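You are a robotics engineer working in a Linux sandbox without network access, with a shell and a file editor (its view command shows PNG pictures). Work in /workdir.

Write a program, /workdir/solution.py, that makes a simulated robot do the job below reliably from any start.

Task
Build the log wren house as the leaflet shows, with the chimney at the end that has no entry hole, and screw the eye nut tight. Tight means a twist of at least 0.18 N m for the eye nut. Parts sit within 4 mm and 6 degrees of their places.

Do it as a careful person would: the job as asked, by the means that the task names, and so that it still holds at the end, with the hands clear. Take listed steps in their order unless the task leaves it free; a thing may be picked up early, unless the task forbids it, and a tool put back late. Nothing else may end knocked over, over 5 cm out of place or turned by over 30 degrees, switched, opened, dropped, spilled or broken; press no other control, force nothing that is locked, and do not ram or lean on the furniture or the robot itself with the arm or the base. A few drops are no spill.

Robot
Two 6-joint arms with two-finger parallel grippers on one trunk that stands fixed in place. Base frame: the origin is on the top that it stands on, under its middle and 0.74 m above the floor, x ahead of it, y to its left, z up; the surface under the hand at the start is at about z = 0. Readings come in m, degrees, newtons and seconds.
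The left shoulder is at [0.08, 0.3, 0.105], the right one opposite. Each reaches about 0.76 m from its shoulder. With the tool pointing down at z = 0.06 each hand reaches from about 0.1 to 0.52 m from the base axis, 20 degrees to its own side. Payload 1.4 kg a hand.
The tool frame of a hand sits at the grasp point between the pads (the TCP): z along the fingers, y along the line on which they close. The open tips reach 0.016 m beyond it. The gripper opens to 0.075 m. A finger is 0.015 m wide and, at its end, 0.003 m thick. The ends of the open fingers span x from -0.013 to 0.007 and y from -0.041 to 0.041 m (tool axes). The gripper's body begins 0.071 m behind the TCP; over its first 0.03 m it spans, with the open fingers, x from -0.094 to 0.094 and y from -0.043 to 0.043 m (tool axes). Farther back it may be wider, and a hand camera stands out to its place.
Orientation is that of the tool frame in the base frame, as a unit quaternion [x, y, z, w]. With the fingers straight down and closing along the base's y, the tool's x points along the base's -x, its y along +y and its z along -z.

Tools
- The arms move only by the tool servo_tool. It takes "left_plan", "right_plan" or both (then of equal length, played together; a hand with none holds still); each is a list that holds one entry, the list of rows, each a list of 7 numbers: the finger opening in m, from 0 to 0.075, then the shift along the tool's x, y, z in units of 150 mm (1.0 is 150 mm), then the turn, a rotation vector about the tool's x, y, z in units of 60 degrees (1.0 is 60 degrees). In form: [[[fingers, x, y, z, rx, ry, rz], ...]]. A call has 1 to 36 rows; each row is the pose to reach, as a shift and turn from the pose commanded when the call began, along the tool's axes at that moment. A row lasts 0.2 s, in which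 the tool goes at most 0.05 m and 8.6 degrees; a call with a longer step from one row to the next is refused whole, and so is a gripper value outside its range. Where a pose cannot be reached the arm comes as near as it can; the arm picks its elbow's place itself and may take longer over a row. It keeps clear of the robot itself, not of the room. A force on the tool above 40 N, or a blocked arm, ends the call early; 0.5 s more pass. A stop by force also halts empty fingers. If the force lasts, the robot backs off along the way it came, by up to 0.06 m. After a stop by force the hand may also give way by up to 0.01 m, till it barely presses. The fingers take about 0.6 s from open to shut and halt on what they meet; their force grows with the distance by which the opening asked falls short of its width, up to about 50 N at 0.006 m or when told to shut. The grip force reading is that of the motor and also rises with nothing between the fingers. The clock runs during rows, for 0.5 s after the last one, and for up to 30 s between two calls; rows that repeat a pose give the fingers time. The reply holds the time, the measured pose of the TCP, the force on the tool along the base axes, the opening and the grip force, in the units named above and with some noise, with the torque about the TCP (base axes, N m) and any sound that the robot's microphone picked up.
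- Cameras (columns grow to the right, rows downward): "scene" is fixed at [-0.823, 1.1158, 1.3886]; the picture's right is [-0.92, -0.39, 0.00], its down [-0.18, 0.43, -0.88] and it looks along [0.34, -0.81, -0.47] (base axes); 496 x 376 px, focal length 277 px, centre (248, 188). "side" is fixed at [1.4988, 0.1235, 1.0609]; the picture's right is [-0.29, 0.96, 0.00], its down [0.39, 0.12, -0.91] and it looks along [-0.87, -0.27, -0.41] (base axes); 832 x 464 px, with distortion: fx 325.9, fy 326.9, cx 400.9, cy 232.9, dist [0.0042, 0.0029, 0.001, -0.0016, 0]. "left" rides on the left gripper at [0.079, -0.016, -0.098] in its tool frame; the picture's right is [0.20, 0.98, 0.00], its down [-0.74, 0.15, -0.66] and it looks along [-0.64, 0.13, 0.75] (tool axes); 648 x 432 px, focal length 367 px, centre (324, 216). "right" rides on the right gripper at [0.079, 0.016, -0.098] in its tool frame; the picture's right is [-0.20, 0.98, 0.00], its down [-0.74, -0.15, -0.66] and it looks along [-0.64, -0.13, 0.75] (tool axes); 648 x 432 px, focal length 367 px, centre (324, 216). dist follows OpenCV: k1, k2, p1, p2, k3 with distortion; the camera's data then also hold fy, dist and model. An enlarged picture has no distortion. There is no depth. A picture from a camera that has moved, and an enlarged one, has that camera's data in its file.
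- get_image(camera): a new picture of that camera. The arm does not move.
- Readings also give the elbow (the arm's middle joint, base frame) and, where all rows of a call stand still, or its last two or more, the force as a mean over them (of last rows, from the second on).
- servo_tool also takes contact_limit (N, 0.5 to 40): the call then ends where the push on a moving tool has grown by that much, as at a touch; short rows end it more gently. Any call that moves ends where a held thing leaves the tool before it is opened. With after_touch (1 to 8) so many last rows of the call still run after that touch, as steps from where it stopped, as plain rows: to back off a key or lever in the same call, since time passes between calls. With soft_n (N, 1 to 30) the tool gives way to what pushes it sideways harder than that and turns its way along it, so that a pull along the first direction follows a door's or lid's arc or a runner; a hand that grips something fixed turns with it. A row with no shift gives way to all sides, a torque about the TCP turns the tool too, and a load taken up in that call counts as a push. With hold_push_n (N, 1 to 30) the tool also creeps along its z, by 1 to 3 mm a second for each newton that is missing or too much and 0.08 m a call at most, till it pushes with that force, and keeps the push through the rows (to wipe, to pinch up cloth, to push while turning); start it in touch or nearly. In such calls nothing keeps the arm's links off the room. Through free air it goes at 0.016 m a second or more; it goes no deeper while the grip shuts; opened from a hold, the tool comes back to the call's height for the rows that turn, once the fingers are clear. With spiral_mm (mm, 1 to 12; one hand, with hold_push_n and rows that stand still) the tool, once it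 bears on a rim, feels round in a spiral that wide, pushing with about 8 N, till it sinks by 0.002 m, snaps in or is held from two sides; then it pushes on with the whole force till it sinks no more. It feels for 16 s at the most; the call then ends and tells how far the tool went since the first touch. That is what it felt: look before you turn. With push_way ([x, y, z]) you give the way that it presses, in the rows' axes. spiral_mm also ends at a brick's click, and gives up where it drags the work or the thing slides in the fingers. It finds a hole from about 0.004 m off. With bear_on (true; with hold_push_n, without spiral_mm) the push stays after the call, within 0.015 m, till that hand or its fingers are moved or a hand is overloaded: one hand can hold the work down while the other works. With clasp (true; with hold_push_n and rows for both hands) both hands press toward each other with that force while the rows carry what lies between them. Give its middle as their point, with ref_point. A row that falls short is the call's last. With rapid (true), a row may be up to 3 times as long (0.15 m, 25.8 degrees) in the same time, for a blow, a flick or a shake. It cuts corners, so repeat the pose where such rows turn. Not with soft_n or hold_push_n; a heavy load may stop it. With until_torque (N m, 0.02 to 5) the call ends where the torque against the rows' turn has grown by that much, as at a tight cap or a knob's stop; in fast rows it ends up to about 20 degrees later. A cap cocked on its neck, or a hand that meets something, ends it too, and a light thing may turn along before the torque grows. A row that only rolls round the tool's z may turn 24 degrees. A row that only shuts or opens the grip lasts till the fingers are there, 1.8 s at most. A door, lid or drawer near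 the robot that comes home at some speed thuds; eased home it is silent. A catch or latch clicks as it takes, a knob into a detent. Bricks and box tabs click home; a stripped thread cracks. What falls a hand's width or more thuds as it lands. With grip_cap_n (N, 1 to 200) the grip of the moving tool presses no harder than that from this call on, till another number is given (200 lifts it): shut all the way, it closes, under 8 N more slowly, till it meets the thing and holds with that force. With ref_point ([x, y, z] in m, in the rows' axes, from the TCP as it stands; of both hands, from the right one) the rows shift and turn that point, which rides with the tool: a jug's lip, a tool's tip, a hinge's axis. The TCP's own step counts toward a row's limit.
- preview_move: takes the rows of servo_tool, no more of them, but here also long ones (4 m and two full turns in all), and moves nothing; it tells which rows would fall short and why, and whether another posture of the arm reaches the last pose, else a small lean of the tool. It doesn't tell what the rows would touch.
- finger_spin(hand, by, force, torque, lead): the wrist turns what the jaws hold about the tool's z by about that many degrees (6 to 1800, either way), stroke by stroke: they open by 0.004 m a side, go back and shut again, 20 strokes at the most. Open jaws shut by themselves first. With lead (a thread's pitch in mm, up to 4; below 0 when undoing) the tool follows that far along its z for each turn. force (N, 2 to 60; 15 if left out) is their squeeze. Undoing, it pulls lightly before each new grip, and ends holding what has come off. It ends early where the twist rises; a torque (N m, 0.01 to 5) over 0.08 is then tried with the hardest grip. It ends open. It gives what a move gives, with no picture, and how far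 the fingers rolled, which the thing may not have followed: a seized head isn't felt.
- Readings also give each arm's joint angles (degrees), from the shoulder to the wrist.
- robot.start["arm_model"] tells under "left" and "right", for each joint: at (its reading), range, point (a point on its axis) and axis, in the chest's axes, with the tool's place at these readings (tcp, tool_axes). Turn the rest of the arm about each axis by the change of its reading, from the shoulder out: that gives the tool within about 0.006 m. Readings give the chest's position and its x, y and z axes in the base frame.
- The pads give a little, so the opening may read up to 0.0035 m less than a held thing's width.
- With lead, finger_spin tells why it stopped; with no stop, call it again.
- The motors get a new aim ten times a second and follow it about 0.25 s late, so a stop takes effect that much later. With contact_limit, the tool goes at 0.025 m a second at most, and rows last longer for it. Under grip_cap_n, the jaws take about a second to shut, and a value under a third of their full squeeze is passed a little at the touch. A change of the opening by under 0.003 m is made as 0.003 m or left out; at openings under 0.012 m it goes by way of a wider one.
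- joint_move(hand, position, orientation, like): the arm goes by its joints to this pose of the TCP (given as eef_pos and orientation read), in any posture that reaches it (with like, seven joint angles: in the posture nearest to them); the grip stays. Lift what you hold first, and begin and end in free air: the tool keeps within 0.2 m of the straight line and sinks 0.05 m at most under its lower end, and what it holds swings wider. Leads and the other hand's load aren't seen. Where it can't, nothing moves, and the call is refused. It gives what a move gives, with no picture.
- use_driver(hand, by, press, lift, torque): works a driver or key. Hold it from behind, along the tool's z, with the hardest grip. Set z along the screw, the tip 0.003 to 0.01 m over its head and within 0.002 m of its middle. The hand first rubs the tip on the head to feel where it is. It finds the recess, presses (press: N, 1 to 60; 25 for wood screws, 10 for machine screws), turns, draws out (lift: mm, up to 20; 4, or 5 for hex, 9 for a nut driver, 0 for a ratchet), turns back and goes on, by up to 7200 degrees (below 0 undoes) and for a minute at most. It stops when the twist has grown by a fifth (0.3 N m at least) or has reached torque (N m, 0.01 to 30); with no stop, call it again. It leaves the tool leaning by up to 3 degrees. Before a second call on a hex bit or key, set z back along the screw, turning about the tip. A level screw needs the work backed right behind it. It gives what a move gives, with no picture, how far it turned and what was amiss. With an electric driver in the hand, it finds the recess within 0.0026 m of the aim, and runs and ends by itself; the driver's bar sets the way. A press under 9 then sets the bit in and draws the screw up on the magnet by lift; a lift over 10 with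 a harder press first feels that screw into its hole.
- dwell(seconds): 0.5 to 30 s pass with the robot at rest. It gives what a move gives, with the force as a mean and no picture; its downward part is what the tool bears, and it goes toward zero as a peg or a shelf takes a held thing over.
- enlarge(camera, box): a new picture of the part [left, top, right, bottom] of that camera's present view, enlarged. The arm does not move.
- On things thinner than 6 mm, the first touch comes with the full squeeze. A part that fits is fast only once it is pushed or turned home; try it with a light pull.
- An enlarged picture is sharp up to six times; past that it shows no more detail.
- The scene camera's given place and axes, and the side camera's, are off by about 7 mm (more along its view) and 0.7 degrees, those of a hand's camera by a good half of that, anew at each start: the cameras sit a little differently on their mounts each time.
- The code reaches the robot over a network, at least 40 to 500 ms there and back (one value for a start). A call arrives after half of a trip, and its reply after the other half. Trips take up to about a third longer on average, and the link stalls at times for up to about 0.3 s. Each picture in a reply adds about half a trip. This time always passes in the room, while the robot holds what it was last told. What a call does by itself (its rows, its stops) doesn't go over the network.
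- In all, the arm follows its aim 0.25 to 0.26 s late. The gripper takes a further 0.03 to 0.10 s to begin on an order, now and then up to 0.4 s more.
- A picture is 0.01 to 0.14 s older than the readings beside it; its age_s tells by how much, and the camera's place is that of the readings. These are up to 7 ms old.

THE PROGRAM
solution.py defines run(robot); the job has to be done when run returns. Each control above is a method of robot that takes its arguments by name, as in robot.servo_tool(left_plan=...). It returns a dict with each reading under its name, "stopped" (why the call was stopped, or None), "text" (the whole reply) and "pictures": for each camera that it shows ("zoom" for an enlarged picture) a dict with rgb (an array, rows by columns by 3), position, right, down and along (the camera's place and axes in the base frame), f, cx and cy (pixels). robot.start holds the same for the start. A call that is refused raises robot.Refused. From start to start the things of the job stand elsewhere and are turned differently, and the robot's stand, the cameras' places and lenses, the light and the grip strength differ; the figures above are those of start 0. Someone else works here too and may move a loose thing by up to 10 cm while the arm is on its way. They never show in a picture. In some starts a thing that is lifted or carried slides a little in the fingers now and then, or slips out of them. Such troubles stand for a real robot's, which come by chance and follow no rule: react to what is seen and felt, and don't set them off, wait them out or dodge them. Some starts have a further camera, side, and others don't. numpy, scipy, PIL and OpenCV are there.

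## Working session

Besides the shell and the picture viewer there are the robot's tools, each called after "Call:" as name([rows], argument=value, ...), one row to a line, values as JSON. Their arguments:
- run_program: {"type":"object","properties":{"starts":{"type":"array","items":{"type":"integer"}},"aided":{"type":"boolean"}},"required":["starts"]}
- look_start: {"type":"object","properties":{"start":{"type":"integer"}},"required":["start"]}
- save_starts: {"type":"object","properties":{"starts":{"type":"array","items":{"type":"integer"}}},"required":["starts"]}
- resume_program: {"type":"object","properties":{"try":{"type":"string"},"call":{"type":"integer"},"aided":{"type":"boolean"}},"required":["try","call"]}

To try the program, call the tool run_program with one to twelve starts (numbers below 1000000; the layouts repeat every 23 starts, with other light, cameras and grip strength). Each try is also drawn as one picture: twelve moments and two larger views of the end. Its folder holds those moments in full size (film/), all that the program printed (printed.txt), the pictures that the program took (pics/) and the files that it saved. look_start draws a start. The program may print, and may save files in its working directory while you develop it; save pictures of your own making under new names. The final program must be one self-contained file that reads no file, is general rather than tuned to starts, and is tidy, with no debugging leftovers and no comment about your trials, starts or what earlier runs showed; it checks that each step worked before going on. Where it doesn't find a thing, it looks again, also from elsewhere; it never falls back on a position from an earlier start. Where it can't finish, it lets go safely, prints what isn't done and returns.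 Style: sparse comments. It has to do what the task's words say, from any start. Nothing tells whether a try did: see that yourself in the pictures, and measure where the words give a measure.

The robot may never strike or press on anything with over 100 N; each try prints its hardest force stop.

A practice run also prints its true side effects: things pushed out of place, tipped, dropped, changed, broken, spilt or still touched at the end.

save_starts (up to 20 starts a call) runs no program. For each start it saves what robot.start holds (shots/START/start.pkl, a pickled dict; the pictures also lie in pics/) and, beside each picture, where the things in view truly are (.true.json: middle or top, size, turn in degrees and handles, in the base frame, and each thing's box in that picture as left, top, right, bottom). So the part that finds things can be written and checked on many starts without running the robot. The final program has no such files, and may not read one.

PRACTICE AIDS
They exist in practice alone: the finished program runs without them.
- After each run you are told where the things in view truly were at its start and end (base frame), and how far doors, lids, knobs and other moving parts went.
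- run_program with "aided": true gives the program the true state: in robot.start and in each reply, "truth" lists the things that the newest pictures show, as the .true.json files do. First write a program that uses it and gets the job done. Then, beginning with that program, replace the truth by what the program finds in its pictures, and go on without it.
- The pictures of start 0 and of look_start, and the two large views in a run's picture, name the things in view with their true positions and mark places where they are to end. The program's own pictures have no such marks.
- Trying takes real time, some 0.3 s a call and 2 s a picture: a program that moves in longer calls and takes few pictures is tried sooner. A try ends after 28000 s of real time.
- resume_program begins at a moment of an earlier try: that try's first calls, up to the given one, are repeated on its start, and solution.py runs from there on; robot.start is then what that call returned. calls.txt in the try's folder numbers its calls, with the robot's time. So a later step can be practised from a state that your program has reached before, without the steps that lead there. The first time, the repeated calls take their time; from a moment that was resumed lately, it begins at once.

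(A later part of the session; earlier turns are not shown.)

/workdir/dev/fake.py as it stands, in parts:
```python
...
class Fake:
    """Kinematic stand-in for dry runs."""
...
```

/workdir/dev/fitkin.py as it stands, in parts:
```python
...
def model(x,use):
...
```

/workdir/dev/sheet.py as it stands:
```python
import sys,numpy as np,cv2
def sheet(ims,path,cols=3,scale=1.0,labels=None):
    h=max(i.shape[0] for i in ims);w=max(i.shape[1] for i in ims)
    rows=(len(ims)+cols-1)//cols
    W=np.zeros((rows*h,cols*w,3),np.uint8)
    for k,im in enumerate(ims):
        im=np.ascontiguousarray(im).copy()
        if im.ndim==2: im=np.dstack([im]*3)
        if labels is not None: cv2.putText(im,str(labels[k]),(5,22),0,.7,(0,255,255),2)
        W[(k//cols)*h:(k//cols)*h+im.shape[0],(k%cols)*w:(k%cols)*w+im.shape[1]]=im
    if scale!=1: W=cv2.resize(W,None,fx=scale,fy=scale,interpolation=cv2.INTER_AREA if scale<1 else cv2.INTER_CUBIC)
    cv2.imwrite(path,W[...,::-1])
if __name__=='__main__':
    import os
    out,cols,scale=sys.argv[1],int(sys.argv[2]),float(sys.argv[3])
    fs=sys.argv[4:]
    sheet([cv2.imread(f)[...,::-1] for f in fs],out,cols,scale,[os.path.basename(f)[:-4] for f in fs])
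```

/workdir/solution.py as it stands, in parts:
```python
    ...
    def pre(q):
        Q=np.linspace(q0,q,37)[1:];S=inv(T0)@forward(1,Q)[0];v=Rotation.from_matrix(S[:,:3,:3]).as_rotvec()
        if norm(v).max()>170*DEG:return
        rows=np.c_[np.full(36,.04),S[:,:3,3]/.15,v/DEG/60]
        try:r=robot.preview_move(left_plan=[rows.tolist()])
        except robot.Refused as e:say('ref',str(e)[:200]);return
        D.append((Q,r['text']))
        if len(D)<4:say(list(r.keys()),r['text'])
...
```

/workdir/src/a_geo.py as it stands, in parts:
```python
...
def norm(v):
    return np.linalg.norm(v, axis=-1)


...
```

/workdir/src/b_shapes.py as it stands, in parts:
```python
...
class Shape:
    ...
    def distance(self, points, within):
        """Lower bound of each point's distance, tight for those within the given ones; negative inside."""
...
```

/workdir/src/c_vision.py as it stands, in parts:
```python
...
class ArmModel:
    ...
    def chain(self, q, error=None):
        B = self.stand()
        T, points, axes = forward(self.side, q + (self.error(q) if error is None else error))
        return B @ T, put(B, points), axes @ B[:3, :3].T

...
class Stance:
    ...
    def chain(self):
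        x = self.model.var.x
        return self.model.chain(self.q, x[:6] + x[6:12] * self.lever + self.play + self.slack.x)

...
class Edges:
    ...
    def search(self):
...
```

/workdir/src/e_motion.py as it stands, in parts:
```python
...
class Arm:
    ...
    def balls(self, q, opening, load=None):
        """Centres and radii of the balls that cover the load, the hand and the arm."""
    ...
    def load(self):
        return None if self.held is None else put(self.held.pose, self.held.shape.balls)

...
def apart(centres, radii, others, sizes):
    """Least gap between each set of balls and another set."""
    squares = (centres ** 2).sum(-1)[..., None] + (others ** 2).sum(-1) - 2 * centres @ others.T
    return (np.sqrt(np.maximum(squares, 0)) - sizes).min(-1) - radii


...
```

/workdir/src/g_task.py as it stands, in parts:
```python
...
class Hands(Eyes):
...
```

Call:
run_program(starts=[1])

```text
start 1: the program ran to its end; ended at 57 s after 230 calls; force stops 0; side effects: none; picture: runs/012_start1/film.png
truly, at the start (base frame, m): notched log middle [0.155, 0.242, 0.011], turned -105.0 degrees; notched log middle [0.271, 0.212, 0.011], turned -100.0 degrees; notched log middle [0.322, 0.227, 0.011], turned -90.0 degrees; notched log middle [0.376, 0.213, 0.011], turned -86.0 degrees; notched log middle [0.149, -0.119, 0.011], turned 66.0 degrees; notched log middle [0.43, 0.221, 0.011], turned -91.0 degrees; notched log middle [0.485, 0.241, 0.011], turned -101.0 degrees; notched log middle [0.267, -0.157, 0.011], turned -107.0 degrees; notched log middle [0.479, -0.209, 0.011], turned -82.0 degrees; notched log middle [0.329, -0.159, 0.011], turned -91.0 degrees; notched log middle [0.377, -0.158, 0.011], turned -84.0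 degrees; notched log middle [0.429, -0.195, 0.011], turned -89.0 degrees; entry gable middle [0.568, 0.364, 0.035], turned -78.0 degrees; plain gable middle [0.472, 0.022, 0.035], turned -76.0 degrees; roof board middle [0.299, 0.388, 0.011], turned -95.0 degrees; roof board middle [0.224, -0.323, 0.011], turned 87.0 degrees
truly, at the end (base frame, m): notched log middle [0.155, 0.242, 0.011], turned -105.0 degrees; notched log middle [0.271, 0.212, 0.011], turned -100.0 degrees; notched log middle [0.322, 0.227, 0.011], turned -90.0 degrees; notched log middle [0.376, 0.213, 0.011], turned -86.0 degrees; notched log middle [0.149, -0.119, 0.011], turned 66.0 degrees; notched log middle [0.43, 0.221, 0.011], turned -91.0 degrees; notched log middle [0.485, 0.241, 0.011], turned -101.0 degrees; notched log middle [0.267, -0.157, 0.011], turned -107.0 degrees; notched log middle [0.479, -0.209, 0.011], turned -82.0 degrees; notched log middle [0.329, -0.159, 0.011], turned -91.0 degrees; notched log middle [0.377, -0.158, 0.011], turned -84.0 degrees; notched log middle [0.429, -0.195, 0.011], turned -89.0 degrees; entry gable middle [0.568, 0.364, 0.035], turned -78.0 degrees; plain gable middle [0.472, 0.022, 0.035], turned -76.0 degrees; roof board middle [0.299, 0.388, 0.011], turned -95.0 degrees; roof board middle [0.224, -0.323, 0.011], turned 87.0 degrees
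```

```bash
cd /workdir && cut -c1-900 runs/012*/log.txt | head; python - <<'E'
import pickle,glob,re,collections
D,_=pickle.load(open(glob.glob('/workdir/runs/012*/pre.pkl')[0],'rb'))
C=collections.Counter(re.sub(r'[-\d\.]+','#',t)[:260] for Q,t in D)
for k,v in C.most_common(14):print(v,k)
E
```

```text
[0 0s] ['stopped', 'text', 'left hand would fall short', 'pictures'] left hand would fall short: row 36 (row 36: the arm would meet the robot's body; short by 0.006 m and 1.0 degrees; no clear posture reaches the last pose from here; it does with the tool turned by [-12.0, 5.0, 8.0] degrees about the base axes)
[0 0s] ['stopped', 'text', 'left hand would fall short', 'pictures'] left hand would fall short: row 28, 29, 30, 31, 32, 33, 34, 35, 36 (row 28: the arm would meet the robot's body; short by 0.011 m and 3.0 degrees; no clear posture reaches the last pose from here)
[0 0s] ['stopped', 'text', 'left hand would fall short', 'pictures'] left hand would fall short: row 30, 31, 32, 33, 34, 35, 36 (row 30: the arm would meet the robot's body; short by 0.011 m and 1.0 degrees; no clear posture reaches the last pose from here; it does with the tool turned by [26.0, 11.0, -11.0] degrees about the base axes)
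132 every row is in reach
16 left hand would fall short: row # (row #: the arm would meet the robot's body; short by # m and # degrees; no clear posture reaches the last pose from here; it does with the tool turned by [#, #, #] degrees about the base axes)
10 left hand would fall short: row #, #, #, #, #, #, #, # (row #: the arm would meet the robot's body; short by # m and # degrees; no clear posture reaches the last pose from here)
8 left hand would fall short: row #, #, #, #, #, # (row #: the arm would meet the robot's body; short by # m and # degrees; no clear posture reaches the last pose from here)
8 left hand would fall short: row #, # (row #: the arm would meet the robot's body; short by # m and # degrees; no clear posture reaches the last pose from here; it does with the tool turned by [#, #, #] degrees about the base axes)
8 left hand would fall short: row #, #, #, #, #, #, # (row #: the arm would meet the robot's body; short by # m and # degrees; no clear posture reaches the last pose from here)
6 left hand would fall short: row #, #, #, #, #, #, #, #, # (row #: the arm would meet the robot's body; short by # m and # degrees; no clear posture reaches the last pose from here)
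6 left hand would fall short: row #, # (row #: the arm would meet the robot's body; short by # m and # degrees; no clear posture reaches the last pose from here)
6 left hand would fall short: row #, #, # (row #: the arm would meet the robot's body; short by # m and # degrees; no clear posture reaches the last pose from here)
4 left hand would fall short: row #, #, #, #, #, #, # (row #: the arm would meet the robot's body; short by # m and # degrees; no clear posture reaches the last pose from here; it does with the tool turned by [#, #, #] degrees about the base axes)
4 left hand would fall short: row #, #, #, #, #, #, #, #, #, # (row #: the arm would meet the robot's body; short by # m and # degrees; no clear posture reaches the last pose from here)
3 left hand would fall short: row #, #, #, # (row #: the arm would meet the robot's body; short by # m and # degrees; no clear posture reaches the last pose from here)
2 left hand would fall short: row #, #, #, #, # (row #: the arm would meet the robot's body; short by # m and # degrees; no clear posture reaches the last pose from here; it does with the tool turned by [#, #, #] degrees about the base axes)
2 left hand would fall short: row # (row #: the arm would meet the robot's body; short by # m and # degrees; no clear posture reaches the last pose from here)
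```

```bash
cd /workdir/dev && cat > t19.py <<'E'
from lib import *
from fake import Fake
import re
D,qo=pickle.load(open(glob.glob('/workdir/runs/012*/pre.pkl')[0],'rb'))
job=Hands(Fake());arm=job.arms[1];arm.model.var.x=np.zeros(24);oth=job.arms[-1];oth.model.var.x=np.zeros(24)
def feats(Q):
    c,r=arm.balls(Q,.04);T,p,a=arm.chain(Q);n=len(r)-11
    h,rh=c[:,:n+3],r[:n+3]
    col=np.array([(.06,.3,z) for z in(.02,.05)]);f=[apart(h,rh,col,.04).min(1)]
    sh=p[:,1,None]+a[:,1,None]*np.array([-.02,0,.02])[:,None]
    f.append((norm(h[:,:,None]-sh[:,None]).min(-1)-rh-.04).min(1))
    up=p[:,1,None]+(p[:,2]-p[:,1])[:,None]*np.linspace(.15,.9,8)[:,None]
    f.append((norm(h[:,:n,None]-up[:,None]).min(-1)-rh[:n]-.03).min(1))
    f.append((norm(c[...,:2])-r-.024).min(1))
    f.append((SHAPES['stand'].distance(c,.3)-r).min(1))
    o,ro=oth.balls(qo,.075);f.append(apart(c,r,o,ro).min(1))
    return np.array(f).T*1e3
ok=[];bad=[]
for k,(Q,t) in enumerate(D):
    F=feats(Q);m=re.search(r'short: row (\d+)',t)
    if m:
        i=int(m.group(1))-1;ok.append(F[:i]);bad.append((k,F[i],F[i-1],re.search(r'\(row \d+: ([^;]*)',t).group(1),Q[i]))
    else:ok.append(F)
ok=np.vstack(ok);print('col shoulder upper mast stand other; least passed',ok.min(0),np.sort(ok,0)[10])
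for k,f,g,why,q in bad:
    if k%2==0 or k>180:print(k,f.round(),why[-14:],(q/DEG).round())
E
python t19.py
```

```text
col shoulder upper mast stand other; least passed [ 18.12  -7.89  -0.41 -62.7  -62.24 -13.18] [ 34.8    6.91   4.61 -41.8  -41.5   -0.3 ]
0 [ 46.  -5.   8. 228.  47. 483.] e robot's body [  2.   3. 137.  64.  30. -20.]
2 [ 70.  12.   3. 215.  71. 461.] e robot's body [ -1. -12. 134.  65. -25.  16.]
4 [ 51.  34.  17. 193.  23. 468.] e robot's body [ 57. -11. 134.  72.   7.  23.]
6 [ 63.  19.   1. 227.  33. 488.] e robot's body [ 10.   0. 133.  73.  25. -14.]
8 [ 23.  15.  12. -18. -19. 246.] e robot's body [-95.  -1. 132.  80.   1. -12.]
12 [ 15.   0.  32. 190.  22. 463.] e robot's body [ 75. -11. 136.  80.  12. -38.]
14 [ 39.  29.   6. 243.   6. 503.] e robot's body [ 43.   2. 135.  71.  11.  17.]
18 [ 20.   9.  -5. -20. -20. 264.] e robot's body [-101.   -4.  133.   81.    9.   12.]
22 [ 71.  56.  41.  -3.  -3. 221.] e robot's body [-89.   1. 130.  72.  14.  28.]
30 [ 76.  17.   3. 160.  28. 433.] e robot's body [ 83. -17. 135.  66. -10.   4.]
34 [ 60.  49.  69. 252.  31. 516.] e robot's body [ 69.   3. 127.  78.   1.  46.]
36 [ 83.  26.  -0. 201.  72. 496.] e robot's body [  9. -23. 133.  70. -16.  11.]
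38 [ 20.  -8.  22. 186.  40. 468.] e robot's body [ 16. -34. 139.  79.   8. -27.]
40 [ 81.  46.  62.  30.  30. 285.] e robot's body [-89. -24. 136.  66.  -1.  49.]
44 [ 62.   3.  12. 132.  31. 308.] e robot's body [-54. -21. 137.  59.  -6.  22.]
52 [ 46.  37.  19. 146.  33. 287.] e robot's body [-54.  -0. 129.  78.   2.  23.]
54 [ 39.  35.   2. 238.  26. 500.] e robot's body [ 44.   1. 131.  78.  -2.   0.]
58 [ 88.  29.  -7. 196.  55. 467.] e robot's body [ 77.  -9. 132.  80. -42.  30.]
64 [ 31.   7.   5. 216.  40. 486.] e robot's body [  1. -30. 138.  76.  -7.  31.]
70 [ 49.  32.   4. 171.  27. 323.] e robot's body [-47. -10. 133.  73.   2.  17.]
76 [ 37.  10.  -1.  -3.  -3. 282.] e robot's body [-100.  -15.  130.   84.    2.   -1.]
78 [ 63.  31.  57.  35.  32. 299.] e robot's body [-91. -26. 137.  75.  17. -82.]
80 [ 67.  29.  44. 254.  15. 527.] e robot's body [125.  11. 130.  75. -29.  56.]
84 [ 51.  16.  43. 206.  46. 480.] e robot's body [  7. -36. 137.  78. -15.  82.]
88 [ 63.  59.  17.  28.   9. 197.] e robot's body [-83.  16. 124.  79. -15.  18.]
108 [229. 199. 173. -27. -27. 117.] e robot's body [ -93.   22.   93.   85.   11. -108.]
110 [217. 184. 194. -25. -25. 136.] e robot's body [-93.   9. 115.  31.   5.  44.]
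114 [222. 176. 183. -24. -24. 258.] e robot's body [-104.  -21.  116.   58.   20.  -80.]
120 [238. 217. 202. -36. -36.  96.] e robot's body [-78.  24.  99.  66.   1. -57.]
126 [184. 135.  87. -24. -24. 125.] e robot's body [-92.  19. 102.  75.  21.  15.]
138 [201. 160. 127.  11.  11.  87.] e robot's body [-85.  24.  95.  71. -11.  34.]
140 [ 84.  38.  69. -22. -21. 263.] e robot's body [-101.  -13.  146.   33.   30.   35.]
142 [104.  72.  80. -10. -10. 210.] e robot's body [-75.  10. 123.  85. -19. -87.]
144 [219. 178. 122. -45. -45.  96.] e robot's body [-97.  32.  95.  68.  38.  22.]
148 [ 55.  37.  87. 117.  27. 305.] e robot's body [-67. -52. 160.  14.   6.  -6.]
158 [108.  60.  78.  -4.  -3. 220.] e robot's body [-89. -11. 130.  45.   7.  27.]
160 [120.  92. 105. -47. -47. 252.] e robot's body [-105.   -5.  117.   80.    3.   60.]
162 [121.  96. 135.  27.   4. 229.] e robot's body [-81. -17. 148.  11.  -1. -27.]
164 [154.  99.  80. -41. -40. 259.] e robot's body [-107.   -6.  107.   82.   37.  -33.]
166 [ 88.  45.  54. -45. -45. 234.] e robot's body [-99.  -2. 132.  64.   2.  37.]
170 [158. 122. 112. -51. -50. 148.] e robot's body [-100.   18.  108.   58.   41.   -3.]
176 [202. 161. 163. -24. -24. 143.] e robot's body [-93.   9. 112.  47.  10.  43.]
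182 [422. 373. 198.  84.  82.  25.]  the other arm [-71.  41.  37.  77.  21.  62.]
183 [460. 416. 237.  72.  72. -17.]  the other arm [-71.  50.  41.  52.  -0.  69.]
190 [368. 345. 191.  43.  43. -34.]  the other arm [-77.  59.  39.  62.  58.  -8.]
```

```bash
cd /workdir; ls; wc -l src/*.py dev/*.py; cat src/a_geo.py src/b_shapes.py
```

```text
dev
pics
runs
shots
solution.py
src
start0
v
   157 src/a_geo.py
   228 src/b_shapes.py
   303 src/c_vision.py
   227 src/e_motion.py
    64 src/f_look.py
   197 src/g_task.py
    59 dev/boot.py
    27 dev/cal.py
    73 dev/dimfit.py
     6 dev/ed.py
    26 dev/fake.py
    56 dev/fitkin.py
    24 dev/gen2.py
    32 dev/genviews.py
    56 dev/kin.py
    17 dev/kin0.py
    64 dev/lib.py
    21 dev/mech.py
    15 dev/plane.py
    78 dev/sfm.py
    17 dev/sheet.py
     8 dev/show.py
     6 dev/t1.py
    25 dev/t10.py
    12 dev/t11.py
    35 dev/t12.py
    12 dev/t13.py
    11 dev/t14.py
    12 dev/t15.py
    17 dev/t16.py
     7 dev/t17.py
    14 dev/t18.py
    26 dev/t19.py
    27 dev/t2.py
    19 dev/t3.py
    14 dev/t4.py
    30 dev/t5.py
    42 dev/t6.py
    28 dev/t7.py
    14 dev/t8.py
    36 dev/t9.py
    25 dev/truecam.py
  2167 total
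"""Builds the log wren house with two arms, guided by their hand cameras."""
import itertools
import math
from functools import partial

import cv2
import numpy as np
from scipy.linalg import block_diag
from scipy.spatial import ConvexHull
from scipy.spatial.transform import Rotation

MM = 0.001
DEG = math.pi / 180
EX, EY, EZ = np.eye(3)
DOWN = np.diag([-1.0, 1.0, -1.0])


# ---------------------------------------------------------------- geometry

def rot(v):
    return cv2.Rodrigues(np.array(v, float))[0]


def rotvec(R):
    return Rotation.from_matrix(R[:3, :3]).as_rotvec()


def about(axis, angle):
    """Rotation about a coordinate axis, for one angle or a stack of them."""
    c, s = np.cos(angle), np.sin(angle)
    R, i, j = np.zeros(np.shape(angle) + (3, 3)), (axis + 1) % 3, (axis + 2) % 3
    R[..., axis, axis], R[..., i, i], R[..., j, j], R[..., j, i], R[..., i, j] = 1, c, c, s, -s
    return R


def frame(R=np.eye(3), t=(0, 0, 0)):
    T = np.zeros(np.broadcast_shapes(np.shape(R)[:-2], np.shape(t)[:-1]) + (4, 4))
    T[..., :3, :3], T[..., :3, 3], T[..., 3, 3] = R, t, 1
    return T


def shift(*t):
    return frame(t=t if len(t) == 3 else t[0])


def turn(v):
    return frame(rot(v))


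def inv(T):
    return frame(T[:3, :3].T, -T[:3, :3].T @ T[:3, 3])


def put(T, points):
    """Points moved by a pose; a stack of poses gives a stack of results."""
    t = T[..., :3, 3] if np.ndim(points) == 1 or T.ndim == 2 else T[..., None, :3, 3]
    return np.asarray(points) @ np.swapaxes(T[..., :3, :3], -1, -2) + t


def unit(v):
    v = np.asarray(v, float)
    return v / np.maximum(np.linalg.norm(v, axis=-1, keepdims=True), 1e-12)


def norm(v):
    return np.linalg.norm(v, axis=-1)


def cross(a, b):
    return np.stack([a[..., 1] * b[..., 2] - a[..., 2] * b[..., 1],
                     a[..., 2] * b[..., 0] - a[..., 0] * b[..., 2],
                     a[..., 0] * b[..., 1] - a[..., 1] * b[..., 0]], -1)


def wrap(a, period=2 * math.pi):
    return (a + period / 2) % period - period / 2


def yaw_of(T):
    return math.atan2(T[1, 0], T[0, 0])


def flat(x, y, yaw, z=0.0):
    return frame(about(2, yaw), np.stack(np.broadcast_arrays(x, y, z), -1))


def blend(A, B, t):
    R = rot(t * rotvec(B[:3, :3] @ A[:3, :3].T)) @ A[:3, :3]
    return frame(R, A[:3, 3] + t * (B[:3, 3] - A[:3, 3]))


def gap(A, B):
    return norm(A[:3, 3] - B[:3, 3]), norm(rotvec(A[:3, :3] @ B[:3, :3].T))


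def twists(T):
    """Base-frame twists of small shifts along and turns about the axes of T."""
    R = T[:3, :3]
    return np.block([[R, cross(T[:3, 3], R.T).T], [np.zeros((3, 3)), R]])


# ---------------------------------------------------------------- kinematics

UPPER, FORE, FORE_UP, WRIST = 0.264, 0.245, 0.060, 0.074
TCP_FROM_WRIST = np.array([0.044, 0.0, 0.1662])
TOOL_AHEAD = np.array([[0, 0, 1], [0, 1, 0], [-1, 0, 0]], float)


def joint_limits(side):
    base = (-173, 148) if side > 0 else (-148, 173)
    return np.array([base, (-88, 118), (2, 175), (-88, 88), (-88, 88), (-118, 118)]).T * DEG


def forward(side, q):
    """Tool pose, and a point and the axis of each joint."""
    q = np.moveaxis(q, -1, 0)
    R1 = about(2, q[0])
    R3 = R1 @ about(1, q[1] + q[2] - math.pi / 2)
    R4 = R3 @ about(1, q[3])
    R5 = R4 @ about(2, q[4])
    R = R5 @ about(0, q[5]) @ TOOL_AHEAD
    p1 = R1[..., 2] * 0.105 + (0.06, 0.3 * side, 0)
    p2 = p1 + R1[..., 0] * 0.02
    p3 = p2 + UPPER * (R1 @ about(1, q[1]))[..., 2]
    p4 = p3 + R3 @ (FORE, 0, FORE_UP)
    p5 = p4 + WRIST * R4[..., 0]
    axes = np.stack([R1[..., 2], R1[..., 1], R1[..., 1], R1[..., 1], R4[..., 2], R5[..., 0]], -2)
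    return frame(R, p5 + R @ TCP_FROM_WRIST), np.stack([p1, p2, p3, p4, p5, p5], -2), axes


def inverse(side, T):
    """Joint angles for one tool pose or a stack of them; NaN where out of reach."""
    R = T[..., :3, :3]
    w = T[..., :3, 3] - R @ TCP_FROM_WRIST - (0.06, 0.3 * side, 0.105)
    q1 = np.arctan2(w[..., 1], w[..., 0])
    c, s = np.cos(q1), np.sin(q1)
    out = R[..., 0, 2] * c + R[..., 1, 2] * s
    across = R[..., 1, :] * c[..., None] - R[..., 0, :] * s[..., None]
    pitch = wrap(np.arctan2(-R[..., 2, 2], out) - 1) + 1
    q5 = np.arcsin(np.clip(across[..., 2], -1, 1))
    q6 = np.arctan2(across[..., 0], across[..., 1])
    r = np.hypot(w[..., 0], w[..., 1]) - 0.02 - WRIST * np.cos(pitch)
    z = w[..., 2] + WRIST * np.sin(pitch)
    d, fore = np.hypot(r, z), math.hypot(FORE, FORE_UP)
    with np.errstate(invalid="ignore"):
        q2 = np.arctan2(r, z) - np.arccos((UPPER ** 2 + d * d - fore ** 2) / (2 * UPPER * d))
        q3 = np.arccos((d * d - UPPER ** 2 - fore ** 2) / (2 * UPPER * fore)) + math.atan2(FORE_UP, FORE)
    return np.stack([q1, q2, q3, pitch - q2 - q3 + math.pi / 2, q5, q6], -1)


def leeway(side, q):
    """Angle left to the nearest joint limit; the elbow is kept off its straight line."""
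    low, high = joint_limits(side)
    low[2] = 24 * DEG
    return np.nan_to_num(np.minimum(q - low, high - q).min(-1), nan=-1.0)


# ---------------------------------------------------------------- shapes of the parts

class Shape:
    """Convex pieces and marked lines (mm), sampled along their edges."""

    def __init__(self, pieces, marks=(), step=2.0):
        self.pieces = [np.array(p, float) * MM for p in pieces]
        self.planes, edges = [], []
        for k, V in enumerate(self.pieces):
            hull = ConvexHull(V)
            eq = hull.equations
            self.planes.append(eq[np.unique(eq.round(5) + 0.0, axis=0, return_index=True)[1]])
            for i, corners in enumerate(hull.simplices):
                for n, j in enumerate(hull.neighbors[i]):
                    if j > i and eq[i, :3] @ eq[j, :3] < 0.99999:
                        edges.append((*V[np.delete(corners, n)], eq[i, :3], eq[j, :3], k))
        for line, normal in marks:
            line = np.array(line, float) * MM
            edges += [(a, b, unit(normal), unit(normal), -1) for a, b in zip(line, line[1:])]
        a, b, n1, n2, owner = map(np.array, zip(*edges))
        count = np.ceil(norm(b - a) / (step * MM) - 1e-6).astype(int)
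        e = np.repeat(np.arange(len(a)), count)
        t = np.concatenate([(np.arange(n) + 0.5) / n for n in count])
        points = a[e] + t[:, None] * (b - a)[e]
        keep = np.ones(len(e), bool)
        for k, planes in enumerate(self.planes):
            buried = (points @ planes[:, :3].T + planes[:, 3]).max(1) < 2e-5
            keep &= ~buried | (owner[e] == k) | (owner[e] < 0)
        e = e[keep]
        self.points, self.along, self.n1, self.n2 = points[keep], unit(b - a)[e], n1[e], n2[e]
        self.crease = ((n1 * n2).sum(1) < 0.55)[e] | (owner[e] < 0)
        self.length = (norm(b - a) / count)[e]
        self.corners = np.vstack(self.pieces)
        self.low, self.high = self.corners.min(0), self.corners.max(0)
        self.middle = (self.low + self.high) / 2
        self.radius = norm(self.corners - self.middle).max()
        self.balls = self.points[np.unique((self.points / (9 * MM)).round(), axis=0, return_index=True)[1]]
        self.bounds = np.c_[np.r_[np.eye(3), -np.eye(3)], np.r_[-self.high, self.low]]

    def distance(self, points, within):
        """Lower bound of each point's distance, tight for those within the given ones; negative inside."""
        d = np.abs(points - self.middle) - (self.high - self.low) / 2
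        d = norm(np.maximum(d, 0)) + np.minimum(d.max(-1), 0)
        near = d < within
        if near.any():
            exact = np.min([(points[near] @ p[:, :3].T + p[:, 3]).max(-1) for p in self.planes], axis=0)
            d[near] = np.maximum(d[near], exact)
        return d


def box(x, y, z):
    spans = [(-v / 2, v / 2) if np.isscalar(v) else v for v in (x, y, z)]
    return np.array(list(itertools.product(*spans)), float)


def circle(radius, n=16):
    t = np.arange(n + 1) * 2 * math.pi / n
    return radius * np.c_[np.cos(t), np.sin(t)]


def prism(outline, axis, *levels):
    return np.vstack([np.insert(np.array(outline, float), axis, v, axis=1) for v in levels])


def lathe(*rings):
    return np.vstack([prism(circle(r)[:-1], 2, z) for r, z in rings])


def square(side):
    return side / 2 * np.array([(-1, -1), (1, -1), (1, 1), (-1, 1), (-1, -1)])


DIM = dict(
    log_l=80, log_w=10.35, log_h=10.55, log_e=2.42, notch_c=55, notch_w=22.5, floor=5.35,
    base_x=84.65, base_y=84.55, base_z=14.9, sill_z=16.6, sill_c=55, rod_r=2.8, rod_z=180, washer=8,
    cleat_l=59.4, cleat_w=13.7, cleat_z=7.5, cleat_x=85.9, cleat_y=85.9,
    gable_l=79.6, gable_t=10.25, eave=12.4, apex=68.25, gable_n=5.5, gable_c=55, gable_w=22.5,
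    peg_s=59.2, peg_r=3.05, peg_l=11.2, entry_z=30.7, entry_r=13.9,
    roof_l=90, roof_w=52.55, roof_t=5.6, handle_l=79.4, handle_w=13.5, handle_z=21.5, handle_y=0,
    hole_c=55.1, hole_y=0, hole_r=3.9,
    ridge_l=92.7, ridge_w=20.6, ridge_h=19.1, ridge_v=12.6, ridge_f=18.3, ridge_r=3.7, stub_x=58, stub_w=9.7,
    stub_z=31, chimney_w=24.3, chimney_h=33.3, flue=11.2,
    collar_r=10.5, collar_h=10.9, ring_z=26.45, ring_r=13.45, wire=3.1,
    fz0=14, fz1=-12.4, fz2=-38, fz3=-54.6, fx0=6.3, fx4=6.6, fb0=-4.3, fb1=-30.3, fb2=-50, fi0=-0.4, fi4=3.6,
    fo0=2.9, fo1=7.5, fo2=18.1, fo3=25)


def log_pieces(d, bottom=None):
    def outline(z):
        y = d["log_w"] * np.maximum(1 - np.abs(z / d["log_h"]) ** d["log_e"], 0) ** (1 / d["log_e"])
        return np.r_[np.c_[y, z], np.c_[-y, z]]
    half = np.r_[0.45 * d["floor"], d["floor"], d["log_h"] * np.array([0.68, 0.82, 0.92, 0.98, 1.0])]
    z = np.r_[0.0, half, -half] if bottom is None else np.r_[half, bottom]
    full, band = outline(z), outline(z[np.abs(z) <= d["floor"]])
    inner, outer = d["notch_c"] - d["notch_w"] / 2, d["notch_c"] + d["notch_w"] / 2
    pieces, marks, w = [prism(full, 0, -inner, inner)], [], outline(half[1:2])[0, 0]
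    for s in (1, -1):
        pieces += [prism(band, 0, s * inner, s * outer), prism(full, 0, s * outer, s * d["log_l"])]
        for x, up in itertools.product((inner, outer), (1, -1) if bottom is None else (1,)):
            marks.append(([(s * x, -w, up * d["floor"]), (s * x, w, up * d["floor"])], EZ * up))
    return pieces, marks


def base_pieces(d):
    pieces = [box(2 * d["base_x"], 2 * d["base_y"], (0, d["base_z"])),
              lathe((d["rod_r"], d["base_z"]), (d["rod_r"], d["rod_z"] - 1.5), (d["rod_r"] - 1, d["rod_z"]))]
    marks = [(prism(circle(d["washer"]), 2, d["base_z"] + 1), EZ)]
    for s in (1, -1):
        at = np.array([0, s * d["sill_c"], d["sill_z"]])
        sill, lines = log_pieces(d, bottom=d["base_z"] - d["sill_z"])
        pieces += [p + at for p in sill]
        marks += [(line + at, normal) for line, normal in lines]
    return pieces, marks


def cleat_pieces(d):
    out, z = np.array([0, d["cleat_w"]]), (0, d["cleat_z"])
    return [p for s in (1, -1) for p in (box(s * (d["cleat_x"] + out), d["cleat_l"], z),
                                         box(d["cleat_l"], s * (d["cleat_y"] + out), z))], []


def gable_pieces(d, entry):
    end, n, t = d["gable_l"], d["gable_n"], d["gable_t"]
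    inner, outer = d["gable_c"] - d["gable_w"] / 2, d["gable_c"] + d["gable_w"] / 2
    slope = math.atan2(d["apex"] - d["eave"], end)
    pieces = [prism([(-end, n), (end, n), (end, d["eave"]), (0, d["apex"]), (-end, d["eave"])], 1, -t, t),
              box(2 * inner, 2 * t, (0, n))]
    marks = []
    for s in (1, -1):
        peg = lathe((d["peg_r"], 0), (d["peg_r"], d["peg_l"] - 0.8), (d["peg_r"] - 0.8, d["peg_l"]))
        pieces += [box((s * outer, s * end), 2 * t, (0, n)),
                   (peg + EX * s * d["peg_s"]) @ rot(EY * s * slope).T + EZ * d["apex"]]
        if entry:
            marks.append((prism(circle(d["entry_r"], 24) + (0, d["entry_z"]), 1, s * t), EY * s))
    return pieces, marks


def roof_pieces(d):
    w, z = d["handle_w"] / 2, d["handle_z"]
    section = np.array([(s * y, h) for s in (1, -1) for y, h in ((w, d["roof_t"]), (w, z - 2), (w - 2, z))])
    handle = prism(section + (d["handle_y"], 0), 0, -d["handle_l"] / 2, d["handle_l"] / 2)
    holes = [(prism(circle(d["hole_r"]) + (s * d["hole_c"], d["hole_y"]), 2, d["roof_t"]), EZ) for s in (1, -1)]
    return [box(2 * d["roof_l"], 2 * d["roof_w"], (0, d["roof_t"])), handle], holes


def ridge_pieces(d):
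    w, h = d["ridge_w"], d["ridge_h"]
    halves = [prism([(0, d["ridge_v"]), (s * d["ridge_f"], 0), (s * w, 0), (s * w, h), (0, h)],
                    0, -d["ridge_l"], d["ridge_l"]) for s in (1, -1)]
    stub = box(d["stub_w"], d["stub_w"], (h, d["stub_z"])) + EX * d["stub_x"]
    return halves + [stub], [(prism(circle(d["ridge_r"]), 2, h), EZ)]


def chimney_pieces(d):
    w, h = d["chimney_w"], d["chimney_h"]
    return [box(w, w, (0, h))], [(prism(square(d["flue"]), 2, z), EZ * s) for z, s in ((0, -1), (h, 1))]


def nut_pieces(d):
    r, h = d["collar_r"], d["collar_h"]
    wire = circle(d["wire"], 12)[:-1]
    hoops = [np.c_[c * (d["ring_r"] + wire[:, 0]), wire[:, 1], d["ring_z"] + s * (d["ring_r"] + wire[:, 0])]
             for c, s in circle(1)]
    collar = lathe((r - 0.8, 0), (r, 0.8), (r, h - 0.8), (r - 0.8, h))
    return [collar] + [np.r_[a, b] for a, b in zip(hoops, hoops[1:])], [(prism(circle(3.3), 2, 0), -EZ)]


def finger_pieces(d, side):
    def section(z, back, outer):
        t = (d["fz0"] - z) / 78
        front, inner = d["fx0"] + t * (d["fx4"] - d["fx0"]), d["fi0"] + t * (d["fi4"] - d["fi0"])
        return box((back, front), (side * inner, side * outer), (z, z))
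    levels = [section(d["fz0"], d["fb0"], d["fo0"]), section(d["fz1"], d["fb1"], d["fo1"]),
              section(d["fz2"], d["fb2"], d["fo2"]), section(d["fz3"], -94, d["fo3"]), section(-62, -94, d["fo3"])]
    return [np.r_[a, b] for a, b in zip(levels, levels[1:])], []


def robot_pieces(d):
    mast = [lathe((24, 0), (24, 700)), lathe((58, 0), (58, 22))]
    return mast + [box((-40, 48), (s * 205, s * 395), (0, 22)) + EX * 60 for s in (1, -1)], []


def leaflet_pieces(d):
    return [prism([(0, 0), (168, 0), (168, 262)], 1, -206, 206)], []


BUILD = dict(leaflet=leaflet_pieces, palm=lambda d: ([box((-95, 10), 128, (-86, -61))], []), stand=robot_pieces,
             finger1=lambda d: finger_pieces(d, 1), finger2=lambda d: finger_pieces(d, -1),
             log=log_pieces, base=base_pieces, cleats=cleat_pieces, roof=roof_pieces, ridge=ridge_pieces,
             plain=lambda d: gable_pieces(d, False), entry=lambda d: gable_pieces(d, True),
             chimney=chimney_pieces, nut=nut_pieces)
SHAPES = {kind: Shape(*build(DIM), step=1.0 if kind in ("nut", "chimney") else 2.0)
          for kind, build in BUILD.items()}


def finger_balls():
    balls = []
    for z in (14.2, 10, 5, 0, -6, -12, -19, -27, -37, -50):
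        back, inner, outer = (np.interp(z, (-55, -38, -12, 14), v) for v in (
            (-94, -52, -30.5, -4.5), (3, 2, 1, 0), (25, 18, 7.5, 3)))
        r = (outer - inner) / 2 + 0.3
        count = int((7 - back) / max(5, 1.6 * r)) + 1
        balls += [(x, (inner + outer) / 2, z, r) for x in np.linspace(back + r, 7 - r, count)]
    return np.array(balls) * MM


FINGER_BALLS = finger_balls()
PALM_BALLS = np.array([(x, y, -74, 14) for x in np.linspace(-84, -3, 6) for y in (-31, -10, 10, 31)]) * MM
WRIST_BALLS = np.array([(-44, 0, z, 31) for z in (-100, -130, -160, -185)] + [(-80, 0, -95, 19), (85, -16, -108, 17)]
                       + [(x, -0.15 * x - 3, 0.1 * x - 118, 7) for x in range(-8, 70, 12)]) * MM


def hand_balls(opening):
    finger = FINGER_BALLS + (0, opening / 2, 0, 0)
    return np.r_[finger, finger * (1, -1, 1, 1), PALM_BALLS]


def arm_balls(side, T, points, axes):
    """Centres and radii of balls that cover an arm behind its fingers."""
    shoulder, elbow, wrist, hand = (points[..., k, :] for k in (1, 2, 3, 4))
    motor = hand + 0.062 * axes[..., 4, :]
    links = [(motor, 0.04), (motor + 0.3 * (wrist - hand), 0.042), (wrist, 0.043), (elbow, 0.06)]
    links += [(elbow + t * (wrist - elbow), 0.044) for t in (0.2, 0.4, 0.6, 0.8)]
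    links += [(shoulder + t * (elbow - shoulder), 0.05) for t in (0.3, 0.55, 0.8)]
    centres = np.concatenate([put(T, WRIST_BALLS[:, :3] * (1, side, 1)), np.stack([c for c, _ in links], -2)], -2)
    return centres, np.r_[WRIST_BALLS[:, 3], [r for _, r in links]]
```

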